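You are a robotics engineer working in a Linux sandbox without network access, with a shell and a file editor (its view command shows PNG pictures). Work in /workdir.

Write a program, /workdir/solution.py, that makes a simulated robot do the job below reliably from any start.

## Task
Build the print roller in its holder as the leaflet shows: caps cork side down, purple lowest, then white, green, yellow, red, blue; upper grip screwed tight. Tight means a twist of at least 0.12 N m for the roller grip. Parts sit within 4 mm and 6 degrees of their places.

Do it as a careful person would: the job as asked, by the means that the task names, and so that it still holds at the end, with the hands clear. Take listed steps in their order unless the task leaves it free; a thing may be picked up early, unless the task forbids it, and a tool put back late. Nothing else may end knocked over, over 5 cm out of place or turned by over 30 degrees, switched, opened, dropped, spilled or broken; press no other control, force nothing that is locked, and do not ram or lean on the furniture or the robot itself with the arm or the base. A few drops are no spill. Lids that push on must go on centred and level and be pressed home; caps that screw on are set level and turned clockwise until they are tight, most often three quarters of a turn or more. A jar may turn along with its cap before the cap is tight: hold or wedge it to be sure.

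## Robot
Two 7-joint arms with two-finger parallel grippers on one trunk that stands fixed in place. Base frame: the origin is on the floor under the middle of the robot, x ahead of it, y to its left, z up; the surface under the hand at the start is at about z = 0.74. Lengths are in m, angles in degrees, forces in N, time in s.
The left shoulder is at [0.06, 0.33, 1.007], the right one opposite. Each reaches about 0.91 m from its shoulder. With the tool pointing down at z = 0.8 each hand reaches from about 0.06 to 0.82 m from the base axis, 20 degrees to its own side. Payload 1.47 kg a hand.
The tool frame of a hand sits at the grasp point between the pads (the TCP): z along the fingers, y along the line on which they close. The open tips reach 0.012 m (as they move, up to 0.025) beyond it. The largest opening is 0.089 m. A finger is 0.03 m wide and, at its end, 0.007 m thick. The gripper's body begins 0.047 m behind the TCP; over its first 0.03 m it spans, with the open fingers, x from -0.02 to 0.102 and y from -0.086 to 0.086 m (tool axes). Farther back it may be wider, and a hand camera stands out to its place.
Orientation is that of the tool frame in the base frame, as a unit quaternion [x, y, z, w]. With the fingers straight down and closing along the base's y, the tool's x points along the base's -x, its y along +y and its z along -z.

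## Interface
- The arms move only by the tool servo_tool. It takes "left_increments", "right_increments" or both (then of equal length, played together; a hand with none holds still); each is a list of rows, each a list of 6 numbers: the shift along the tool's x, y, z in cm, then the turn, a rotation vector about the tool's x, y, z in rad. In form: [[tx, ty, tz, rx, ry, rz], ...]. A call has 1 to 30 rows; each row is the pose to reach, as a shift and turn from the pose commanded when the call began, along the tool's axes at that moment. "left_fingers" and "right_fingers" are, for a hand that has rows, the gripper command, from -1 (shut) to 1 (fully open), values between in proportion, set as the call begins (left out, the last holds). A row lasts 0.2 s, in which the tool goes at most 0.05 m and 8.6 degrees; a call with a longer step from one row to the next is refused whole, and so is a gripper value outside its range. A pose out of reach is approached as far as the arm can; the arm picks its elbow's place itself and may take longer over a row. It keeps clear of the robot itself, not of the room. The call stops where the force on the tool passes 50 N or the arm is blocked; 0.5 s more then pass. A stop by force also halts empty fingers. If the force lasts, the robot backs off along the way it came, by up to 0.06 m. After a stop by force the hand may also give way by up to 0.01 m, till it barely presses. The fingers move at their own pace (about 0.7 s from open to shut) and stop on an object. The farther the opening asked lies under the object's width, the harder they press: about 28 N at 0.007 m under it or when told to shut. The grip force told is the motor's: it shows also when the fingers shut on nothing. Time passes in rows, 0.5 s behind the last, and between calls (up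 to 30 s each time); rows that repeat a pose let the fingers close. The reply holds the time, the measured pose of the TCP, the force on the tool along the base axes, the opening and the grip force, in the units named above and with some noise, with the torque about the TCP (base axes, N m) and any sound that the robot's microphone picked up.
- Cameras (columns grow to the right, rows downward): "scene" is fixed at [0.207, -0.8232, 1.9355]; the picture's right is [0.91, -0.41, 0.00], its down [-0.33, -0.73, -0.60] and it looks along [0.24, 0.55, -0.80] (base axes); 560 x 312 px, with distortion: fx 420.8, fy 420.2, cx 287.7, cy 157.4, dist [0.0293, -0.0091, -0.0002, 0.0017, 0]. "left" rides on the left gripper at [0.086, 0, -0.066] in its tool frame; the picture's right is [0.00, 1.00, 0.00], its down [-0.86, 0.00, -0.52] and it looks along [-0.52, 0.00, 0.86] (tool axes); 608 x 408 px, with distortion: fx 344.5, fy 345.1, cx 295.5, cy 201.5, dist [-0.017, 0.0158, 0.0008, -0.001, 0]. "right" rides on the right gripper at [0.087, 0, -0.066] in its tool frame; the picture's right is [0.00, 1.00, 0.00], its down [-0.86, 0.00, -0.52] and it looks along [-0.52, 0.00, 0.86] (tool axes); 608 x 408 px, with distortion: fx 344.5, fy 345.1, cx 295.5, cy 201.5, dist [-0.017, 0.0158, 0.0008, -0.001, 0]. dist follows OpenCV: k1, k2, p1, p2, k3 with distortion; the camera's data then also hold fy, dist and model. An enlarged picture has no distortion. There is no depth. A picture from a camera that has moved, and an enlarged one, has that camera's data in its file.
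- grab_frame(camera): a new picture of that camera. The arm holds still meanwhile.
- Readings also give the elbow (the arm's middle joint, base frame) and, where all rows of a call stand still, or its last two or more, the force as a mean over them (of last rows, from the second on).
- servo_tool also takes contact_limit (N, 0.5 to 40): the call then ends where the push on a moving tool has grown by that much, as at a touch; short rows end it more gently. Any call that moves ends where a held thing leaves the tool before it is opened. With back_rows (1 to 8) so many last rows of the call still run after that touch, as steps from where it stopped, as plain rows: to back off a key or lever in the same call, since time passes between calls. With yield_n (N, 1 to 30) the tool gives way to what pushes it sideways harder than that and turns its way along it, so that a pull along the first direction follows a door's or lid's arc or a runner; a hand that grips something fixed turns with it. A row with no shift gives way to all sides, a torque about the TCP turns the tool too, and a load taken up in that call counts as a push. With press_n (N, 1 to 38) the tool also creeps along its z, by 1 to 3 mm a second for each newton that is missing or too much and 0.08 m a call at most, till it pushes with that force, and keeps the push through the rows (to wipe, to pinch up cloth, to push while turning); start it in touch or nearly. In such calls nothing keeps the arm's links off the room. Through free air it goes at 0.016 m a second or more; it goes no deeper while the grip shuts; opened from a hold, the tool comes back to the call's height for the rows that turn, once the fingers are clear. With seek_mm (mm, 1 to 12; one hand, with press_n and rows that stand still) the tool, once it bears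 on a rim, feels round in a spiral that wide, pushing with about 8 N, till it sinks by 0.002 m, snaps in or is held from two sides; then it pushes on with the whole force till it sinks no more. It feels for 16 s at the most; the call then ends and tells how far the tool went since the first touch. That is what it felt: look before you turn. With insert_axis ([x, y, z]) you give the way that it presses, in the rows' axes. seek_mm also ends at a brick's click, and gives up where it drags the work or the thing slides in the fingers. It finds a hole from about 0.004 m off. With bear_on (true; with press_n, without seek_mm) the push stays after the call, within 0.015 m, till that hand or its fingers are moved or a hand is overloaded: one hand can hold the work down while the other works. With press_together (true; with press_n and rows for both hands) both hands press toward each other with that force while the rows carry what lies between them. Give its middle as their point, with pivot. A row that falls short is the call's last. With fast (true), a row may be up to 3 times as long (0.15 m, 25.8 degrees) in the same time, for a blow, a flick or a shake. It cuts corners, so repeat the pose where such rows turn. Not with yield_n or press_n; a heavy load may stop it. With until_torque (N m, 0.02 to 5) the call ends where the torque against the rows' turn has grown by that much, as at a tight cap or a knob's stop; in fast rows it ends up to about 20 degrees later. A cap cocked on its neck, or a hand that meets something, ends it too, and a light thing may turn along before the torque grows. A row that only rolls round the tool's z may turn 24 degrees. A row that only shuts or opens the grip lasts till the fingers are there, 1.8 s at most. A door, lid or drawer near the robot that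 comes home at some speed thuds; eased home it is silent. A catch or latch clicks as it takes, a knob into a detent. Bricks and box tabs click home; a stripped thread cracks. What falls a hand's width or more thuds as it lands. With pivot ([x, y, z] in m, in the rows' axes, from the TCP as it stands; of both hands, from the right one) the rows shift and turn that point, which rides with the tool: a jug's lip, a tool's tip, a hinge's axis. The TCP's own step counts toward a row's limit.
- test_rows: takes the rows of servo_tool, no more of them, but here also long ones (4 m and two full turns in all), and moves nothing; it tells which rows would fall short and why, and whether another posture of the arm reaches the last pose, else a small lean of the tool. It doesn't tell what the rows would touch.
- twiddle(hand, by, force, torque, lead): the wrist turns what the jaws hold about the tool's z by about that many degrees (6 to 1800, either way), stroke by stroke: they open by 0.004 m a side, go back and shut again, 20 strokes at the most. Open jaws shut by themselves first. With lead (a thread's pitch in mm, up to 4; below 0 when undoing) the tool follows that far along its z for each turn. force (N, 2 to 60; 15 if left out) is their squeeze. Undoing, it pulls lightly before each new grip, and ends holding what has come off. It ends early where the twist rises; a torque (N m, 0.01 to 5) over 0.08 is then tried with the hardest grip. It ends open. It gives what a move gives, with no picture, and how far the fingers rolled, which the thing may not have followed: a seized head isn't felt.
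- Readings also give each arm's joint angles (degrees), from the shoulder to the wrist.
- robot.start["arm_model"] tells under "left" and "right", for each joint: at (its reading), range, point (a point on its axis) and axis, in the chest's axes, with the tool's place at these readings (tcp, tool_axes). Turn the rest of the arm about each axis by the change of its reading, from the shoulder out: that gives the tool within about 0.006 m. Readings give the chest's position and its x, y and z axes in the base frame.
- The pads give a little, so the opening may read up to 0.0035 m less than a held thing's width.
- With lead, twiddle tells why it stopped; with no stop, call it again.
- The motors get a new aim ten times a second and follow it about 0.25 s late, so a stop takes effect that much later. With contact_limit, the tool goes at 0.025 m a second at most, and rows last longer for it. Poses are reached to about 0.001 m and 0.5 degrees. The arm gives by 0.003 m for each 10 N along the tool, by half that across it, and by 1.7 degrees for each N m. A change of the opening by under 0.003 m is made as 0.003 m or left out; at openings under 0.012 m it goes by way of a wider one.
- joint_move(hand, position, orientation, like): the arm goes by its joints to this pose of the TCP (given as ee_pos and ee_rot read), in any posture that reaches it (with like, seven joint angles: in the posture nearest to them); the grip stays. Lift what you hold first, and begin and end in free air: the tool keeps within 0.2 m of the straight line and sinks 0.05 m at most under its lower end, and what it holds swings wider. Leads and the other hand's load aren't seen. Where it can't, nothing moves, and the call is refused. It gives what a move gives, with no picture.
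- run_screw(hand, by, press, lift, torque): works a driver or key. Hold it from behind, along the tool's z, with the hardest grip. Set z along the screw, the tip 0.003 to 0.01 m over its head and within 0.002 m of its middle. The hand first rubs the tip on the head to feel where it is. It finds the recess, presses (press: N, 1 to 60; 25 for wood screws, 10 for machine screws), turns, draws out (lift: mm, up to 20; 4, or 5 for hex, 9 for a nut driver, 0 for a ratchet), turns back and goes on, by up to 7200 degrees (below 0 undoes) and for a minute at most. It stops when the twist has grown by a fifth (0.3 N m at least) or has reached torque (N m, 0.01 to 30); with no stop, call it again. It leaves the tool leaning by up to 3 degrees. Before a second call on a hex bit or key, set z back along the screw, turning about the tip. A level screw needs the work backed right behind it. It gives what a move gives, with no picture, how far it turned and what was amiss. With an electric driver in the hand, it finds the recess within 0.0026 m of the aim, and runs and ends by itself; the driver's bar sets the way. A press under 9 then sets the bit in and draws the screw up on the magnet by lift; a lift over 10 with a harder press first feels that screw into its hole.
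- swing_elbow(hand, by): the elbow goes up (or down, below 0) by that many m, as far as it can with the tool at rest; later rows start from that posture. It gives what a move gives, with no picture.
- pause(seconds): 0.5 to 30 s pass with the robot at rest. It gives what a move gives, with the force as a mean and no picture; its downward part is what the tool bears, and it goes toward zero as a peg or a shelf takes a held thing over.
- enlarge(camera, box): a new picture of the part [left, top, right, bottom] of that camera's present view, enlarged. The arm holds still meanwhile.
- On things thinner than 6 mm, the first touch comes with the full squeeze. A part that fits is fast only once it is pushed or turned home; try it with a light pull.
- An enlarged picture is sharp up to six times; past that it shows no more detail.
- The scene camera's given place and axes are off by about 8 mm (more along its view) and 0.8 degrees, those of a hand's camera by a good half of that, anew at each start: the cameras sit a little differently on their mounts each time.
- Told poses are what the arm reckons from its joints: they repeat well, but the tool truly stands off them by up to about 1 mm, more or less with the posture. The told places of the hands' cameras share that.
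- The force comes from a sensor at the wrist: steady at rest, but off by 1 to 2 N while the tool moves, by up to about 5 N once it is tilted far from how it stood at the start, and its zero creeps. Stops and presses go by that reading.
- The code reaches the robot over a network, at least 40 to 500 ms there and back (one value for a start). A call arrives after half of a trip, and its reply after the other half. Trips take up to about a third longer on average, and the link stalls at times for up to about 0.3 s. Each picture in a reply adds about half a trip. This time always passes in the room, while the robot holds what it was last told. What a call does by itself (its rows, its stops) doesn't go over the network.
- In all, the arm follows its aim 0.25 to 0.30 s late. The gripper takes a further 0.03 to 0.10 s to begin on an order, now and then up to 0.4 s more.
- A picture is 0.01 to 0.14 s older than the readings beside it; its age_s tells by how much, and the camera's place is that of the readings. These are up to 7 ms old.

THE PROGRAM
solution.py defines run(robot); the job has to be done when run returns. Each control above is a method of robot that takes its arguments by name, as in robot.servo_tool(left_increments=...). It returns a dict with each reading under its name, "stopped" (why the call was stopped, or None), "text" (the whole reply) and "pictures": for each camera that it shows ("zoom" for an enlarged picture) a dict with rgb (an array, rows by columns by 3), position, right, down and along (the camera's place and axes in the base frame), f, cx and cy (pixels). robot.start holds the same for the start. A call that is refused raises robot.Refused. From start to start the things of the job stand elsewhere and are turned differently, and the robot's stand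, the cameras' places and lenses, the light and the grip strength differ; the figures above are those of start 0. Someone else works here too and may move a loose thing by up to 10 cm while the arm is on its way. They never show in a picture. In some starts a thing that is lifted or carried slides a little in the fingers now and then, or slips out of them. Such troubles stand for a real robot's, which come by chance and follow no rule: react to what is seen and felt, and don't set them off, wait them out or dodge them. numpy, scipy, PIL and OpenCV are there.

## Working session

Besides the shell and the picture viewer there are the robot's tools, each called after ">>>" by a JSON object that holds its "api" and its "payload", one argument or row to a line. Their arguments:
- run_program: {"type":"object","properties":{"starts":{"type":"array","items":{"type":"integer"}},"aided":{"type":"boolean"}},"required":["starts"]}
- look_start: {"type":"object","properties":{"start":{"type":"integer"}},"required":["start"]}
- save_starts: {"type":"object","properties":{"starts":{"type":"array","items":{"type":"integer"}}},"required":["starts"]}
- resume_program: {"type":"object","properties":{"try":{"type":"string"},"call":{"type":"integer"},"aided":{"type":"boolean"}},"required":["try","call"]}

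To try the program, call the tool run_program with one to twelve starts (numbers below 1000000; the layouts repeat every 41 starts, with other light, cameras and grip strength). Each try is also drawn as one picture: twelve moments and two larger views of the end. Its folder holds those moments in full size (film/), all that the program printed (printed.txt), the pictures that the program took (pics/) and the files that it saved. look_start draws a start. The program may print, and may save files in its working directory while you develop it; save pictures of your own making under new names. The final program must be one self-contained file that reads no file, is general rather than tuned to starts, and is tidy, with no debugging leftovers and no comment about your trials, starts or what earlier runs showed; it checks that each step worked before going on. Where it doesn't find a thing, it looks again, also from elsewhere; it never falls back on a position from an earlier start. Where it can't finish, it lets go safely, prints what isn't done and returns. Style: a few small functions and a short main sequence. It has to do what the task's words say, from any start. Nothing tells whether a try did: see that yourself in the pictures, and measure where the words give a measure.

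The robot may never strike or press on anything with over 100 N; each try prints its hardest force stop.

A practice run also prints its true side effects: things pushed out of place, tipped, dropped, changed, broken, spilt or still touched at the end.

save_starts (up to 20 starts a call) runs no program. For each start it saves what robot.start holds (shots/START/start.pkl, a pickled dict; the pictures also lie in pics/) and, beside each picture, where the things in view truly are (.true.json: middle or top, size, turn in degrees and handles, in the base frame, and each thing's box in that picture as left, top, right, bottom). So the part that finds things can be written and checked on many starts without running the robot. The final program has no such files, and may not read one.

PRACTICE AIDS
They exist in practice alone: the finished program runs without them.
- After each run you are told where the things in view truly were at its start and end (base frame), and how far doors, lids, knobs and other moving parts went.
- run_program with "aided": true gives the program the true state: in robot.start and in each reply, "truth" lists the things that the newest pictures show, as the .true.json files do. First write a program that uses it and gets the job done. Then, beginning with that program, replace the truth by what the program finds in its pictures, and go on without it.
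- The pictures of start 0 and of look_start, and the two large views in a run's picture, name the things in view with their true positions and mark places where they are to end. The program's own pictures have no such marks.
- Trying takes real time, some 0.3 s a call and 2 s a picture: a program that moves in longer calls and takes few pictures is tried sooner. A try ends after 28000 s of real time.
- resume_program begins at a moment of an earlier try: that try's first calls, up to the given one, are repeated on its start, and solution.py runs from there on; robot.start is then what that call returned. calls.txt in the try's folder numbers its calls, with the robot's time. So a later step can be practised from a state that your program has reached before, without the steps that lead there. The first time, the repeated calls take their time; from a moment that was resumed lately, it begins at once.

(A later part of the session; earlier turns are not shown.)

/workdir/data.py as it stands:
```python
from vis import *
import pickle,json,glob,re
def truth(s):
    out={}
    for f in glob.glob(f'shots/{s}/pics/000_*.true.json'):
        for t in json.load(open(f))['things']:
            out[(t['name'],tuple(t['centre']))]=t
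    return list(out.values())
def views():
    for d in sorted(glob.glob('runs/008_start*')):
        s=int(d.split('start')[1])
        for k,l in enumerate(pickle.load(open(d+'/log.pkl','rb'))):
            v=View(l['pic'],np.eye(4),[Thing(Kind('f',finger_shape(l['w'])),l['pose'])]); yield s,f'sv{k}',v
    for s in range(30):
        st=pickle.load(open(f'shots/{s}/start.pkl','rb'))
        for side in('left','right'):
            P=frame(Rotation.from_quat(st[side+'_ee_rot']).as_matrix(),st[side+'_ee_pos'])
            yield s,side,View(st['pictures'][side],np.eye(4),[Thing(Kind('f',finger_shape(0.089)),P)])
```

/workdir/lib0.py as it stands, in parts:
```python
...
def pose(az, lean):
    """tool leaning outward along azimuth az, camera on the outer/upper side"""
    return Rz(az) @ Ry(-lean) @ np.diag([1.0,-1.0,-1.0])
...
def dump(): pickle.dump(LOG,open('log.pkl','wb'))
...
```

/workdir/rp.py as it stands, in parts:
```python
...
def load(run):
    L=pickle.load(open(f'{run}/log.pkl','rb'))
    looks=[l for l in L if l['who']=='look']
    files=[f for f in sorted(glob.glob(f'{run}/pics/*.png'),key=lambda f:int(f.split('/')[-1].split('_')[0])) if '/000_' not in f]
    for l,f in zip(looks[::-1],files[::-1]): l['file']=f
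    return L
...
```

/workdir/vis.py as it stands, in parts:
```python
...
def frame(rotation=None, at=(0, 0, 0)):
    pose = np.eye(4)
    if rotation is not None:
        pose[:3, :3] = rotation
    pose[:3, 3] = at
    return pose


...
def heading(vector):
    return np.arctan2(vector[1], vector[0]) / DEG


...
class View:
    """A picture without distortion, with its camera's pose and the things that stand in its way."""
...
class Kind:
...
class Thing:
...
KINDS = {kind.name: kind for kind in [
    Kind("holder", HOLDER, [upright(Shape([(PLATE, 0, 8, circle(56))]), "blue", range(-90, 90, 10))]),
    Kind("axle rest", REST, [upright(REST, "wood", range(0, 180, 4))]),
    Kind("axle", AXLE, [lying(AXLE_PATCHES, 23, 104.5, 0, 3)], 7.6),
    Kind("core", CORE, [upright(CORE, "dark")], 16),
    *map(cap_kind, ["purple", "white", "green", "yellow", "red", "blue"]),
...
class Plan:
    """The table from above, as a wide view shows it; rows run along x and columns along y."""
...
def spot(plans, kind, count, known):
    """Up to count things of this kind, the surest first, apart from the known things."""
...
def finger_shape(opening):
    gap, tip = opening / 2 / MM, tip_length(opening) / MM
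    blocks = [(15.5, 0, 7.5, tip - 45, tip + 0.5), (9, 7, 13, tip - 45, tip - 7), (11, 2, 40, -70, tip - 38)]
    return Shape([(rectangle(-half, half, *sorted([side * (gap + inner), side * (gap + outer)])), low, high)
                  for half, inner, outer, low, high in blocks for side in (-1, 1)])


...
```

View /workdir/start0/pics/000_scene.png

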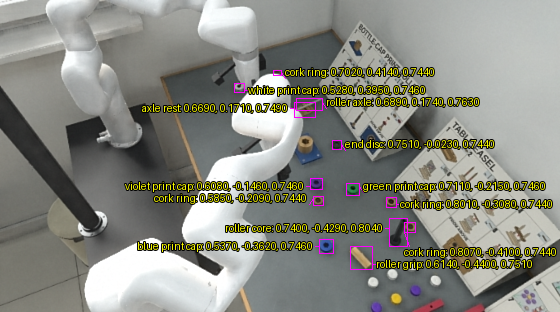

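```bash
cd /workdir && cat res.py rp.py tplan2.py t6.py stats.py x1.py; ls runs runs/022_start0 | head -80; cat runs/022_start0/printed.txt | cut -c1-220 | tail -70
```

```text
# python3 res.py RUN CALL body.py : solution.py that restores the bench of RUN at CALL and runs body(bench, robot)
import sys,pickle,os,json,glob
run,call,body=sys.argv[1],int(sys.argv[2]),sys.argv[3]
L=pickle.load(open(f'runs/{run}/log.pkl','rb'))
S=[l for l in L if l['who']=='state' and l['n']<=call][-1]
s=run.split('start')[1]
S['cams']={}
for side in('left','right'):
    j=json.load(open(glob.glob(f'runs/{run}/pics/000_{side}.json')[0])); S['cams'][side]=(j['cx'],j['cy'],j['f'])
open('x_res.py','w').write(f"\nS={S!r}\n"+open(body).read()+"\ndef _run(robot):\n    STATE['n']=%d\n    body(restore(robot,S),robot)\n"%call)
os.system('./mk.sh x_res.py'); print(S['name'],S['n'])
from vis import *
import pickle,json,glob,sys
from mont import mont
np.set_printoptions(precision=2,suppress=True,linewidth=200)
def st(p): return as_step(p)/np.repeat([MM,DEG],3)
def load(run):
    L=pickle.load(open(f'{run}/log.pkl','rb'))
    looks=[l for l in L if l['who']=='look']
    files=[f for f in sorted(glob.glob(f'{run}/pics/*.png'),key=lambda f:int(f.split('/')[-1].split('_')[0])) if '/000_' not in f]
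    for l,f in zip(looks[::-1],files[::-1]): l['file']=f
    return L
def getview(run,l):
    f=l['file']
    pic=json.load(open(f[:-4]+'.json')); pic['rgb']=cv2.imread(f)[:,:,::-1].copy()
    v=View(pic,inverse(l['told'])@l['pose'],[Thing(Kind('f',finger_shape(l['opening'])),l['tool'])]); v.tool=l['tool']; v.n=l['n']
    return v
def draw(view,*sp,k=1):
    im=cv2.resize(view.rgb[:,:,::-1],None,fx=k,fy=k,interpolation=cv2.INTER_CUBIC)
    for shape,pose in sp:
        for p in view.outline(shape,pose)[1]: cv2.circle(im,(int(round(((p[0]+.5)*k-.5)*8)),int(round(((p[1]+.5)*k-.5)*8))),7,(255,0,255),-1,cv2.LINE_AA,3)
    return im
from tplan import *
for s,hx,hy in ((0,.638,.005),(1,.588,.055),(2,.638,.105),(3,.588,-.045),(4,.638,.005),(5,.588,.055),(6,.588,.055)):
  for spin in (0,90,180,270):
    b=world(s,hx,hy); print(s,spin,end=' '); t0=time.time()
    for name in ORDER[:-1]:
        th=[t for t in b.loose if t.kind.name==name][0]
        base,h=seat_for(b,th.kind); b.loose.remove(th); th.pose=base.pose@shift(z=h); b.built.append(th)
    th=[t for t in b.loose if t.kind.name=='upper grip'][0]; kind=th.kind
    c=shift(*th.middle); th.pose=c@turn('z',spin)@inverse(c)@th.pose
    print('hole dir',round(heading(-th.pose[:3,2])),end=': ')
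    for _ in range(4):
        way=plan_pick(b,th,lambda arm,ih:plan_entry(b,arm,kind,ih) is not None)
        if way: print('direct',way[0].side[0],tl(way[1]),plan_entry(b,way[0],kind,inverse(way[1])@th.pose)/DEG,end=' '); break
        for stance in sorted(kind.stances, key=lambda stance: -stance.pose[2, 2]):
            way = plan_pick(b, th, lambda arm, in_hand: plan_rest(b, arm, th, in_hand, stance))
            if way:
                ih=inverse(way[1])@th.pose
                q,th.pose=plan_rest(b,way[0],th,ih,stance); print(way[0].side[0],tl(way[1]),'->',tl(th.pose@inverse(ih)),th.middle*1000,q/DEG,end='; '); break
    print(round(time.time()-t0))
# seated: true part and the absent next part, on the same pictures
from rp import *
import collections
D=collections.defaultdict(list)
class B: pass
for run in sorted(glob.glob('runs/022_*')):
    L=load(run); looks={l['n']:l for l in L if l['who']=='look'}
    done=set()
    fits=[f for f in L if f['who']=='rise_of']
    for f,g in zip(fits,fits[1:]):
        l=looks[f['n']]; k=len(l['built'])
        if len(looks[g['n']]['built'])!=k+1 or k>14: continue
        b=B(); b.built=[Thing(KINDS[n],p) for n,p in l['built']]; b.loose=[]
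        b.look_at=lambda *a: getview(run,l)
        import vis
        sh=[]; old=vis.fit_edges
        def spy(*a): r=old(*a); sh.append(r[1]); return r
        vis.fit_edges=spy
        for tag in('true','absent'):
            kind=KINDS[ORDER[len(b.built)-1]]; base,h=seat_for(b,kind); part=Thing(kind,base.pose@shift(z=h))
            vis.rise_of(b,part,base,h); rise=(carried(inverse(base.pose),part.pose[:3,3])[2]-h)*1000
            D[tag,kind.name.split()[-1]].append((sh[-1],rise)); b.built.append(part)
        vis.fit_edges=old
for k,v in sorted(D.items()):
    v=np.array(v); ok=abs(v[:,1])<3.5
    print(k,len(v),'share',np.percentile(v[:,0],[0,10,50,100]),'rise',np.percentile(v[:,1],[0,50,100]),'best within',v[ok,0].max(initial=0).round(2))
from rp import *
import collections
D=collections.defaultdict(list)
for run in sorted(sum([glob.glob(f'runs/{a}_*') for a in sys.argv[1:]],[])):
    try: L=pickle.load(open(f'{run}/log.pkl','rb'))
    except Exception: continue
    for f in L:
        if 'share' in f and f['who']!='calibrate':
            d=st(inverse(f['pivot'])@f['pose']@inverse(f['expected'])@f['pivot'])
            D[f['who'],f['shape']].append((f['share'],*d,run[5:],f['n']))
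for k,v in sorted(D.items(),key=str):
    a=np.array([x[:7] for x in v]); w=min(v)
    print(f'{k[0]:9s}{str(k[1]):10s}n={len(v):3d} share {np.percentile(a[:,0],[0,10,50]).round(2)} mean {a[:,1:].mean(0).round(1)} max {abs(a[:,1:]).max(0).round(1)} {w[-2]}#{w[-1]}')

np.set_printoptions(precision=3, suppress=True, linewidth=200)
def run(robot):
    a=Arm(robot,'left'); T=a.pose.copy()
    def show(n,r=None):
        print(n,'dz %.1f'%((a.pose[2,3]-T[2,3])*1000),'dxy',(a.pose-T)[:2,3]*1000,'j7 %.0f'%(a.joints[6]/DEG),'open %.1f'%(a.opening*1000),'F',a.force,'M',a.moment, r and r.get('stopped'))
    def truth():
        r=robot.grab_frame(camera='scene')
        print([ (t['centre'],t['yaw']) for t in r['truth'] if 'grip' in t['name'] or 'disc' in t['name']])
    show('start')
    a.play([a.aim@turn('z',-d) for d in range(20,181,20)]); show('back')
    for k in range(3):
        r=a.note(robot.twiddle(hand='left',by=720,lead=1.25,torque=0.2)); show('twiddle',r)
        print([l for l in r['text'].split('\n') if not l.startswith(('left_','right_','chest'))]); truth()
        if r['stopped'] or r['fingers rolled']<600: break
    a.set_fingers(.013); show('shut')
    for tq in (0.15,0.25,0.4,0.6,0.9):
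        A=a.aim.copy()
        r=a.note(robot.servo_tool(left_increments=[[0,0,0,0,0,k*1.0*DEG] for k in range(1,31)],until_torque=tq)); show(f'tq {tq} turned {as_step(inverse(A)@a.pose)[5]/DEG:.1f}',r); print([l for l in r['text'].split('\n') if 'heard' in l])
        a.note(robot.pause(seconds=.5)); show(' rest')
        truth(); a.set_fingers(.03); a.set_fingers(.013)
runs:
003_start0
004_start0
005_start0
006_start0
007_start0
008_start1
008_start2
008_start3
008_start4
008_start5
008_start6
009_start0
010_start0
011_start0
012_start0
013_start0
014_start0
015_start0
015_start1
015_start2
015_start3
016_start1
017_start1
018_start2
019_start2
020_start2
021_start2
022_start0
022_start1
022_start3
022_start4
022_start5
022_start6
022_start7
022_start8

runs/022_start0:
calls.txt
film
film.png
fit_010.jpg
fit_012.jpg
fit_014.jpg
fit_018.jpg
fit_020.jpg
fit_025.jpg
fit_027.jpg
fit_029.jpg
fit_031.jpg
fit_033.jpg
fit_051.jpg
fit_061.jpg
fit_069.jpg
fit_073.jpg
fit_079.jpg
fit_089.jpg
fit_092.jpg
fit_098.jpg
fit_106.jpg
fit_109.jpg
fit_115.jpg
fit_127.jpg
fit_131.jpg
fit_137.jpg
fit_147.jpg
fit_150.jpg
fit_156.jpg
fit_164.jpg
fit_168.jpg
fit_175.jpg
fit_183.jpg
fit_186.jpg
fit_192.jpg
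fit_204.jpg
fit_208.jpg
fit_214.jpg
fit_222.jpg
fit_225.jpg
fit_231.jpg
   fit pick #529 share 0.99 [-0.1 -0.3  0.4  0.2  0.1  0.1]
pick [524-533] t=937 cpu=0.2 (array([ 614.6, -440.5,  751.7]), 'opening 25.6')
   fit see_held #537 share 0.97 [ 0.3 -0.3  0.3 -0.4 -0.  -0.2]
  ! 539 servo_tool stopped in row 9 (right hand): the force on the tool changed by as much as was asked; the  []
set_down [533-541] t=952 cpu=0.2 [ 580.  -300.   775.1]
   fit find_hole #543 share 0.58 [-0.   0.1 -0.1 -0.  -0.   0.1]
   fit find_hole #543 share 0.00 [-0. -0. -0.  0. -0. -0.]
find_hole [541-543] t=955 cpu=0.1 157.46622981267913
plan_pick [543-543] t=955 cpu=0.0 ('upper grip', ('right', 'az -27 lean 0', array([  4.2,  16.2,   0.3, 119.1,  -0.1,  44.7,  31.1])))
   fit pick #546 share 0.94 [ 0.2 -0.3  0.6 -0.1  0.   0.2]
pick [543-550] t=965 cpu=0.2 (array([ 581.3, -299.7,  775.5]), 'opening 22.0')
   fit see_held #552 share 0.89 [-0.3 -0.6  0.9 -0.4  1.4  0.4]
   fit see_base #552 share 0.48 [ 0.1  0.3  0.  -0.5  0.1 -0. ]
line_up [550-562] t=979 cpu=0.2 ('az 41 lean -2', array([ 29.6,  57.3,   3.1,  23.6,  -2.9, 101. ,  -9. ]), array([-2.1, -0.2,  0.4, -0.1,  0.2,  0.2]))
  ! 563 servo_tool stopped in row 6 (right hand): the force on the tool changed by as much as was asked; the  []
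Arm.rock [563-564] t=982 cpu=0.0 
  ! 566 servo_tool stopped in row 2 (right hand): the force on the tool changed by as much as was asked; the  []
lower [562-566] t=985 cpu=0.0 (True, array([ 1.7, -0.2,  2.4]))
  ! 568 twiddle the grip shut on nothing ['heard: thud']
screw [567-569] t=1010 cpu=0.0 (False, array([637.2,   5.2, 997.5]), np.float64(-11.6))
   fit rise_of #573 share 0.31 [-0.1 -3.6 -0.5  0.7 -0.7  5.5]
rise_of [571-573] t=1015 cpu=0.1 ('upper grip', None)
Setback: the upper grip is not in its place.
   fit rise_of #579 share 0.29 [-0.1 -3.5 -0.6  0.7 -0.6  6.2]
rise_of [577-579] t=1022 cpu=0.1 ('upper grip', None)
Bench.survey [579-593] t=1042 cpu=10.3 axle r(0.668,0.173|0.77) upper (0.657,-0.137|0.91) foot [ 820. -660.] [850. 290.] wall 0.570
== upper grip at call 593
   fit find_hole #595 share 1.00 [ 0.3 -0.2  0.4  0.1  0.1  0. ]
   fit find_hole #595 share 1.00 [ 0.  0. -0.  0.  0.  0.]
find_hole [593-595] t=1055 cpu=0.1 120.72650707821633
plan_pick [595-595] t=1055 cpu=0.1 ('upper grip', None)
plan_pick [595-595] t=1055 cpu=2.1 ('upper grip', None)
plan_pick [595-595] t=1055 cpu=0.0 ('upper grip', ('right', 'az -59 lean 0', array([20.2, 37.9,  0.9, 87.9, -0.7, 54.2, 80.6])))
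   fit pick #600 share 0.94 [-0.2 -0.1  1.1  0.   0.1  0.2]
pick [595-604] t=1073 cpu=0.2 (array([ 657.5, -137.8,  751.4]), 'opening 25.2')
   fit see_held #606 share 0.92 [ 0.2 -0.4 -0.3  0.3  0.4 -0. ]
  ! 608 servo_tool stopped in row 8 (right hand): the force on the tool changed by as much as was asked; the  []
set_down [604-610] t=1084 cpu=0.1 [ 580. -300.  751.]
   fit find_hole #614 share 0.75 [-0.3  0.1  0.2 -0.  -0.  -0.3]
   fit find_hole #614 share 0.23 [-0.   0.   0.1 -0.  -0.  -0. ]
find_hole [610-614] t=1091 cpu=0.3 -176.8510260777487
plan_pick [614-614] t=1091 cpu=0.4 ('upper grip', None)
plan_pick [614-614] t=1091 cpu=0.0 ('upper grip', ('right', 'az 3 lean -25', array([  -8.4,   13.4,    9.5,  137.8,  -14.6,    4.1, -168.4])))
   fit pick #618 share 0.84 [-0.5 -0.1  1.3  0.1  0.   0.1]
pick [614-622] t=1107 cpu=0.4 (array([ 578.7, -301.3,  750.9]), 'opening 25.2')
   fit see_held #626 share 0.92 [ 0.2 -0.5 -0.9 -0.9  0.   0.2]
  ! 628 servo_tool stopped in row 9 (right hand): the force on the tool changed by as much as was asked; the  []
set_down [622-630] t=1134 cpu=0.1 [ 580.  -300.   775.1]
   fit find_hole #632 share 0.58 [ 0.1 -0.  -0.1  0.  -0.  -0.2]
   fit find_hole #632 share 0.00 [ 0. -0.  0.  0.  0.  0.]
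find_hole [630-632] t=1136 cpu=0.1 -172.51403565819962
plan_pick [632-632] t=1136 cpu=0.0 ('upper grip', ('right', 'az 33 lean 0', array([  1.1,  16.3,   1.1, 119. ,  -0.4,  44.7, -30.7])))
   fit pick #635 share 0.93 [ 0.2  0.4  0.5  0.  -0.1  0. ]
pick [632-639] t=1147 cpu=0.1 (array([ 581. , -299.8,  775.6]), 'opening 22.0')
   fit see_held #641 share 0.87 [-0.7 -0.6  0.9 -0.5  1.1  0.1]
   fit see_base #641 share 0.51 [ 0.1  0.3  0.  -0.5  0.3  0. ]
line_up [639-651] t=1160 cpu=0.1 ('az 41 lean -2', array([ 29.8,  60.6,   1.1,  17.7,  -0.6, 103.6,  -9.6]), array([-2.5, -0.2,  1.6,  0.3, -0. ,  0. ]))
lower [651-653] t=1162 cpu=0.0 (True, array([ 3.6, -0.3,  4.2]))
screw [654-656] t=1207 cpu=0.1 (False, array([638.7,   6.7, 995.3]), np.float64(-28.1))
   fit rise_of #660 share 0.91 [-0.6 -1.6  0.5  0.4 -0.1 -0.1]
rise_of [658-660] t=1212 cpu=0.1 ('upper grip', np.float64(3.5))
screw [664-666] t=1266 cpu=0.1 (False, array([638.8,   5.3, 991.9]), np.float64(-28.1))
  ! 667 twiddle the twist at the wrist rose to the torque asked for []
screw [666-668] t=1294 cpu=0.1 (True, array([638.2,   5.1, 990.7]), np.float64(2.5))
  ! 670 servo_tool stopped in row 3 (left hand): the torque grew by the amount asked; the commanded pose is n []
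   fit rise_of #675 share 0.94 [ 0.1 -0.9 -2.8  0.1 -0.1  0.2]
rise_of [673-675] t=1303 cpu=0.1 ('upper grip', np.float64(0.7))
The upper grip bears a twist of 0.23 N m.
tighten [660-675] t=1303 cpu=0.4 
The roller is built and its upper grip is tight.
```

```bash
cd /workdir && grep -v "   fit " runs/022_start7/printed.txt | cut -c1-260 | grep -n -B8 -A8 -m1 "Setback"; echo; grep -v "   fit " runs/022_start8/printed.txt | cut -c1-200 | tail -32 | head -24; cat tplan.py
```

```text
26-pick [121-130] t=224 cpu=0.2 (array([676.4, -30.7, 744.2]), 'opening 30.0')
27-line_up [130-135] t=230 cpu=0.2 ('az 32 lean 41', array([ 15.7,   3.4,  13.6, 128.4,  12. ,   7.2, -14.2]), array([-0.3,  0.1,  0.8, -0. , -0. ,  0. ]))
28-lower [135-137] t=239 cpu=0.0 (True, array([-1.4, -0.5, -0.6]))
29-rise_of [139-141] t=244 cpu=0.1 ('cork ring', np.float64(1.0))
30-== white cap at call 141
31-plan_pick [141-141] t=244 cpu=0.1 ('white cap', ('left', 'az -0 lean 40', array([  42.9,  -13.3,  -54.9,  155.1, -169. ,    6.5,  153.6])))
32-  ! 147 servo_tool stopped in row 8 (left hand): the arm was blocked (forearm on something outside); the comm []
33-pick [141-148] RAISED Trouble('the fingers touched something beside the white cap')
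34:Setback: the fingers touched something beside the white cap.
35-rise_of [152-155] t=270 cpu=0.1 ('white cap', np.float64(-5.8))
36-Bench.survey [155-169] t=290 cpu=11.9 axle r(0.611,0.090|0.90) white (0.447,0.357|0.70) green (0.525,-0.297|0.80) yellow(0.868,0.258|0.61) red ca(0.710,0.193|0.78) blue c(0.621,-0.213|0.82) cork r(0.710,0.298|0.90) cork r(0.487,0.077|0.82) cork r(0.528,-0.163|
37-== white cap at call 169
38-plan_pick [169-169] t=290 cpu=0.1 ('white cap', ('left', 'az -0 lean 40', array([  43.2,  -13.3,  -55.2,  155. , -169. ,    6.5,  153.6])))
39-  ! 175 servo_tool stopped in row 8 (left hand): the arm was blocked (forearm on something outside); the comm []
40-pick [169-176] RAISED Trouble('the fingers touched something beside the white cap')
41-Setback: the fingers touched something beside the white cap.
42-rise_of [180-183] t=326 cpu=0.2 ('white cap', np.float64(-5.7))

  ! 1195 servo_tool stopped in row 9 (right hand): the force on the tool changed by as much as was asked; the  []
set_down [1191-1197] t=1873 cpu=0.1 [ 580.  -300.   775.1]
Setback: the hands have no way to the upper grip.
rise_of [1201-1204] t=1882 cpu=0.1 ('upper grip', None)
Bench.survey [1204-1217] t=1899 cpu=9.5 axle r(0.616,0.302|0.93) upper (0.581,-0.300|0.61) foot [ 790. -660.] [820. 370.] wall 0.680
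== upper grip at call 1217
find_hole [1217-1219] t=1909 cpu=0.1 -147.6262183893653
plan_pick [1219-1219] t=1909 cpu=0.8 ('upper grip', None)
plan_pick [1219-1219] t=1909 cpu=0.0 ('upper grip', ('right', 'az 3 lean 0', array([  2.7,  15.8,   0.7, 119.8,  -0.3,  44.5,   0.2])))
pick [1219-1226] t=1920 cpu=0.1 (array([ 580.9, -299.3,  775.4]), 'opening 21.8')
  ! 1230 servo_tool stopped in row 9 (right hand): the force on the tool changed by as much as was asked; the  []
set_down [1226-1232] t=1928 cpu=0.1 [ 580.  -300.   775.1]
find_hole [1232-1234] t=1930 cpu=0.1 -72.09904285758468
plan_pick [1234-1234] t=1930 cpu=0.8 ('upper grip', None)
plan_pick [1234-1234] t=1930 cpu=0.0 ('upper grip', ('right', 'az 2 lean 0', array([  2.6,  15.7,   0.7, 119.8,  -0.3,  44.5,   1.4])))
pick [1234-1241] t=1940 cpu=0.1 (array([ 580.7, -299.9,  775.3]), 'opening 21.8')
  ! 1245 servo_tool stopped in row 9 (right hand): the force on the tool changed by as much as was asked; the  []
set_down [1241-1247] t=1949 cpu=0.1 [ 580.  -300.   775.1]
find_hole [1247-1249] t=1950 cpu=0.1 -45.79094100755449
plan_pick [1249-1249] t=1950 cpu=0.8 ('upper grip', None)
plan_pick [1249-1249] t=1950 cpu=0.0 ('upper grip', ('right', 'az 3 lean 0', array([  2.7,  15.7,   0.7, 119.8,  -0.3,  44.5,   0.9])))
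pick [1249-1256] t=1961 cpu=0.1 (array([ 580.7, -299.5,  775.2]), 'opening 21.8')
  ! 1260 servo_tool stopped in row 9 (right hand): the force on the tool changed by as much as was asked; the  []
set_down [1256-1262] t=1969 cpu=0.1 [ 580.  -300.   775.1]
# offline check of the planners on the true layouts
from vis import *
import pickle,sys,time
from data import truth
np.set_printoptions(precision=0,suppress=True,linewidth=200)
NM={'roller axle':'axle','roller core':'core','roller grip':'upper grip','violet print cap':'purple cap'}
def nm(n): return NM.get(n, 'bottle cap' if 'bottle' in n else n.replace(' print',''))
class R: pass
def world(s,hx,hy):
    r=R(); r.start=pickle.load(open(f'shots/{s}/start.pkl','rb'))
    b=Bench(r); b.floor=TABLE; b.wall=hy+0.56
    b.foot=np.array([(hx+0.195,y) for y in np.arange(hy-0.6,hy+0.2,0.01)])
    b.built=[Thing(KINDS['holder'],shift(hx,hy,TABLE))]
    for t in truth(s):
        k=KINDS[nm(t['name'])]; st=k.stances[0]
        yaw=t['yaw']+(180 if k.shape is AXLE else 90 if k.shape is REST else 0 if k.shape is GRIP else 30)
        b.loose.append(Thing(k,shift(*t['centre'][:2],TABLE)@turn('z',yaw)@st.pose))
    for a in b.arms: a.joints=HOME
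    return b
def tl(t): return f'{facing(t):.0f}/{np.degrees(np.arccos(-t[2, 2])) * np.sign(t[2, 0]):.0f}'
if __name__=='__main__':
  for s,hx,hy in ((0,.638,.005),(1,.588,.055),(2,.638,.105),(3,.588,-.045),(4,.638,.005),(5,.588,.055),(6,.588,.055)):
    b=world(s,hx,hy); print(s,end=' '); t0=time.time()
    for name in ORDER[:-1]:
        th=[t for t in b.loose if t.kind.name==name][0]
        way=plan_pick(b,th,lambda arm,ih:plan_entry(b,arm,th.kind,ih) is not None)
        if way:
            a=way[0]; q=plan_entry(b,a,th.kind,inverse(way[1])@th.pose)
            print(name[:3],a.side[0],tl(way[1]),tl(a.chain.forward(q)[0]),q/DEG if name=='axle' else '',end='; ')
        else: print(name,'NONE',end='; ')
        base,h=seat_for(b,th.kind); b.loose.remove(th); th.pose=base.pose@shift(z=h); b.built.append(th)
    print(round(time.time()-t0))
```

```bash
cd /workdir && cat > t7.py <<'EOF'
import json,glob,numpy as np
for s in range(30):
    T={}
    for f in glob.glob(f'shots/{s}/pics/*.true.json'):
        j=json.load(open(f)); j=j if isinstance(j,list) else j.get('things',j)
        for t in j: T[(t['name'],tuple(np.round(t.get('centre',t.get('middle',t.get('top'))),3)))]=t
    h=[k[1] for k in T if 'holder' in k[0] or 'stand' in k[0]]
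    P=np.array([k[1] for k in T if any(w in k[0] for w in('print cap','ring','disc','core','grip','axle'))])
    print(s,h,'x',P[:,0].min(),P[:,0].max(),'y',P[:,1].min(),P[:,1].max(),len(P))
EOF
python3 t7.py; cat data.py | head -30
```

```text
0 [] x 0.48 0.807 y -0.44 0.414 16
1 [] x 0.489 0.754 y -0.372 0.393 16
2 [] x 0.438 0.897 y -0.232 0.491 15
3 [] x 0.462 0.87 y -0.456 0.289 16
4 [] x 0.458 0.808 y -0.357 0.355 16
5 [] x 0.459 0.857 y -0.363 0.459 16
6 [] x 0.42 0.737 y -0.302 0.327 16
7 [] x 0.447 0.868 y -0.415 0.355 16
8 [] x 0.48 0.856 y -0.266 0.517 16
9 [] x 0.405 0.786 y -0.436 0.334 15
10 [] x 0.364 0.858 y -0.26 0.405 16
11 [] x 0.386 0.833 y -0.385 0.467 15
12 [] x 0.411 0.741 y -0.368 0.387 16
13 [] x 0.376 0.72 y -0.398 0.282 16
14 [] x 0.457 0.771 y -0.521 0.297 16
15 [] x 0.433 0.817 y -0.303 0.482 16
16 [] x 0.461 0.774 y -0.304 0.467 16
17 [] x 0.428 0.881 y -0.372 0.455 16
18 [] x 0.444 0.769 y -0.379 0.473 16
19 [] x 0.423 0.728 y -0.294 0.594 15
20 [] x 0.539 0.806 y -0.361 0.404 16
21 [] x 0.373 0.878 y -0.341 0.425 16
22 [] x 0.49 0.84 y -0.438 0.372 16
23 [] x 0.42 0.726 y -0.378 0.491 16
24 [] x 0.512 0.802 y -0.3 0.487 16
25 [] x 0.341 0.837 y -0.464 0.423 16
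26 [] x 0.389 0.832 y -0.386 0.43 16
27 [] x 0.387 0.836 y -0.409 0.351 16
28 [] x 0.405 0.83 y -0.335 0.497 16
29 [] x 0.414 0.736 y -0.381 0.521 16
from vis import *
import pickle,json,glob,re
def truth(s):
    out={}
    for f in glob.glob(f'shots/{s}/pics/000_*.true.json'):
        for t in json.load(open(f))['things']:
            out[(t['name'],tuple(t['centre']))]=t
    return list(out.values())
def views():
    for d in sorted(glob.glob('runs/008_start*')):
        s=int(d.split('start')[1])
        for k,l in enumerate(pickle.load(open(d+'/log.pkl','rb'))):
            v=View(l['pic'],np.eye(4),[Thing(Kind('f',finger_shape(l['w'])),l['pose'])]); yield s,f'sv{k}',v
    for s in range(30):
        st=pickle.load(open(f'shots/{s}/start.pkl','rb'))
        for side in('left','right'):
            P=frame(Rotation.from_quat(st[side+'_ee_rot']).as_matrix(),st[side+'_ee_pos'])
            yield s,side,View(st['pictures'][side],np.eye(4),[Thing(Kind('f',finger_shape(0.089)),P)])
```

```bash
cd /workdir && cat > holders.py <<'EOF'
from vis import *
import pickle
H={}
for s in range(30):
    st=pickle.load(open(f'shots/{s}/start.pkl','rb')); plans=[]
    for side in('left','right'):
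        P=frame(Rotation.from_quat(st[side+'_ee_rot']).as_matrix(),st[side+'_ee_pos'])
        plans.append(Plan(View(st['pictures'][side],np.eye(4),[Thing(Kind('f',finger_shape(0.089)),P)])))
    h=spot(plans,KINDS['holder'],1,[])
    if not h: h=spot([Plan(View(st['pictures']['scene'],np.eye(4)))],KINDS['holder'],1,[])
    print(s,h and (h[0].pose[:2,3].round(3),round(heading(h[0].pose[:3,0])),round(float(h[0].worth),2)),end=' | ')
    if h: H[s]=h[0].pose[:2,3]
pickle.dump(H,open('holders.pkl','wb'))
EOF
python3 holders.py; echo; python3 stats.py 022 | cut -c1-170
```

```text
0 (array([0.642, 0.01 ]), 0, 0.48) | 1 (array([0.593, 0.048]), 0, 0.52) | 2 (array([0.633, 0.107]), 0, 0.34) | 3 (array([ 0.59 , -0.045]), 0, 0.53) | 4 (array([0.637, 0.008]), 0, 0.51) | 5 (array([0.59, 0.06]), 0, 0.55) | 6 (array([0.588, 0.052]), 0, 0.51) | 7 (array([ 0.588, -0.044]), 0, 0.55) | 8 (array([0.585, 0.157]), 0, 0.52) | 9 (array([ 0.583, -0.04 ]), 1, 0.46) | 10 (array([0.591, 0.057]), 0, 0.48) | 11 (array([0.584, 0.052]), -3, 0.35) | 12 (array([0.585, 0.057]), 0, 0.51) | 13 (array([ 0.588, -0.046]), -1, 0.45) | 14 (array([ 0.583, -0.094]), -1, 0.5) | 15 (array([0.594, 0.052]), -1, 0.52) | 16 (array([0.582, 0.057]), 0, 0.49) | 17 (array([0.59 , 0.055]), 0, 0.56) | 18 (array([0.579, 0.054]), 0, 0.48) | 19 (array([0.58 , 0.158]), 0, 0.55) | 20 (array([0.637, 0.007]), 0, 0.56) | 21 (array([0.58 , 0.046]), 0, 0.35) | 22 (array([0.632, 0.009]), 0, 0.54) | 23 (array([0.59 , 0.051]), 0, 0.5) | 24 (array([0.637, 0.104]), 0, 0.64) | 25 (array([ 0.589, -0.049]), -1, 0.52) | 26 (array([0.582, 0.046]), 0, 0.47) | 27 (array([0.585, 0.001]), -1, 0.51) | 28 (array([0.641, 0.106]), 0, 0.56) | 29 (array([0.582, 0.055]), 0, 0.54) | 
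find_holeGRIP      n= 72 share [0.18 0.27 0.58] mean [-0.   0.  -0.1 -0.  -0.  -0.3] max [0.3 0.5 0.5 0.3 0.1 3.5] 022_start0#348
find_holeGRIP_HOLE n= 64 share [0. 0. 0.] mean [-0.  0.  0.  0. -0.  0.] max [0.1 0.1 0.2 0.  0.  0. ] 022_start8#1009
pick     AXLE      n=  8 share [0.83 0.83 0.89] mean [ 0.3 -0.   0.1 -0.   0.1 -0. ] max [1.  0.5 0.3 0.1 0.2 0.4] 022_start6#55
pick     CAP       n= 55 share [0.5  0.59 0.77] mean [-0.  -0.  -0.   0.  -0.  -0.3] max [0.3 0.3 0.1 0.  0.  2.9] 022_start0#208
pick     CORE      n=  8 share [0.94 0.95 0.96] mean [ 0.  -0.   0.2 -0.1  0.   2. ] max [0.2 0.2 0.4 0.1 0.1 8.1] 022_start0#73
pick     DISC      n=  7 share [0.79 0.84 0.89] mean [-0.   0.1  0.  -0.  -0.  -0.4] max [0.2 0.2 0.2 0.  0.  3. ] 022_start4#310
pick     GRIP      n= 64 share [0.01 0.89 0.91] mean [ 0.2  0.   0.3 -0.  -0.   0.1] max [0.6 0.5 1.3 0.4 0.2 0.2] 022_start5#351
pick     RING      n= 37 share [0.   0.77 0.84] mean [ 0.   0.   0.3 -0.  -0.   0. ] max [0.3 0.3 0.5 0.  0.  0.2] 022_start0#266
rise_of  AXLE      n=  8 share [0.87 0.9  0.97] mean [ 0.3 -0.3  1.2  0.1  0.1 -0.4] max [0.6 0.8 1.6 0.3 0.3 1.6] 022_start4#67
rise_of  CAP       n= 54 share [0.51 0.55 0.73] mean [-0.4 -0.2 -1.2 -0.1  0.3 -0.1] max [2.4 1.7 6.1 1.1 1.6 4.8] 022_start7#155
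rise_of  CORE      n=  8 share [0.86 0.88 0.93] mean [ 0.4 -0.1 -0.7 -0.1 -0.2  1.4] max [0.9 0.8 1.3 0.4 0.6 6.1] 022_start4#91
rise_of  DISC      n=  7 share [0.91 0.92 0.94] mean [ 0.3 -0.3 -1.5 -0.1 -0.1  1.3] max [0.9 0.9 2.1 0.5 0.4 5.6] 022_start3#355
rise_of  GRIP      n= 37 share [0.1  0.13 0.3 ] mean [ 0.2 -0.4  0.7  0.1 -0.1 -0.3] max [1.5 4.1 4.6 1.7 1.2 6.2] 022_start8#724
rise_of  RING      n= 37 share [0.26 0.95 0.98] mean [ 0.1 -0.3 -0.3  0.  -0.  -0.1] max [1.8 2.8 4.  0.5 0.3 1.3] 022_start0#273
see_base HOLDER    n=  8 share [0.89 0.94 0.99] mean [-1.2 -0.  -0.1  0.   0.  -0.1] max [1.9 2.  0.1 0.1 0.  0.2] 022_start3#63
see_base None      n=101 share [0.45 0.58 0.8 ] mean [ 0.6 -0.   0.  -0.   0.1  0.2] max [1.8 1.1 0.2 0.7 0.6 5.1] 022_start4#357
see_held AXLE      n=  8 share [0.68 0.68 0.77] mean [-0.5  0.4 -0.6 -0.1  0.1  0.1] max [0.8 0.9 1.8 0.4 1.7 0.3] 022_start5#63
see_held CAP       n= 43 share [0.64 0.92 1.  ] mean [ 0.2  0.2  0.2 -0.1 -1.1 -0. ] max [1.9 0.8 2.8 0.9 2.7 1.5] 022_start8#221
see_held CORE      n=  8 share [0.85 0.86 0.91] mean [ 0.2  0.2 -0.5 -0.  -0.1 -0.2] max [0.5 0.4 0.8 0.2 0.2 0.8] 022_start4#77
see_held DISC      n=  7 share [0.95 0.96 0.97] mean [ 0.3  0.2  0.3 -0.  -0.5  0.2] max [1.2 0.6 0.7 0.3 1.  0.6] 022_start5#337
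see_held GRIP      n= 63 share [0.77 0.87 0.92] mean [-0.9  0.2  0.5  0.2  1.  -0.3] max [1.9 0.6 3.  0.9 2.7 1.1] 022_start6#374
see_held RING      n= 36 share [0.87 0.92 0.96] mean [ 0.4  0.1 -0.3 -0.1 -0.7 -0.2] max [1.3 0.8 1.1 0.2 1.3 0.8] 022_start3#163
```

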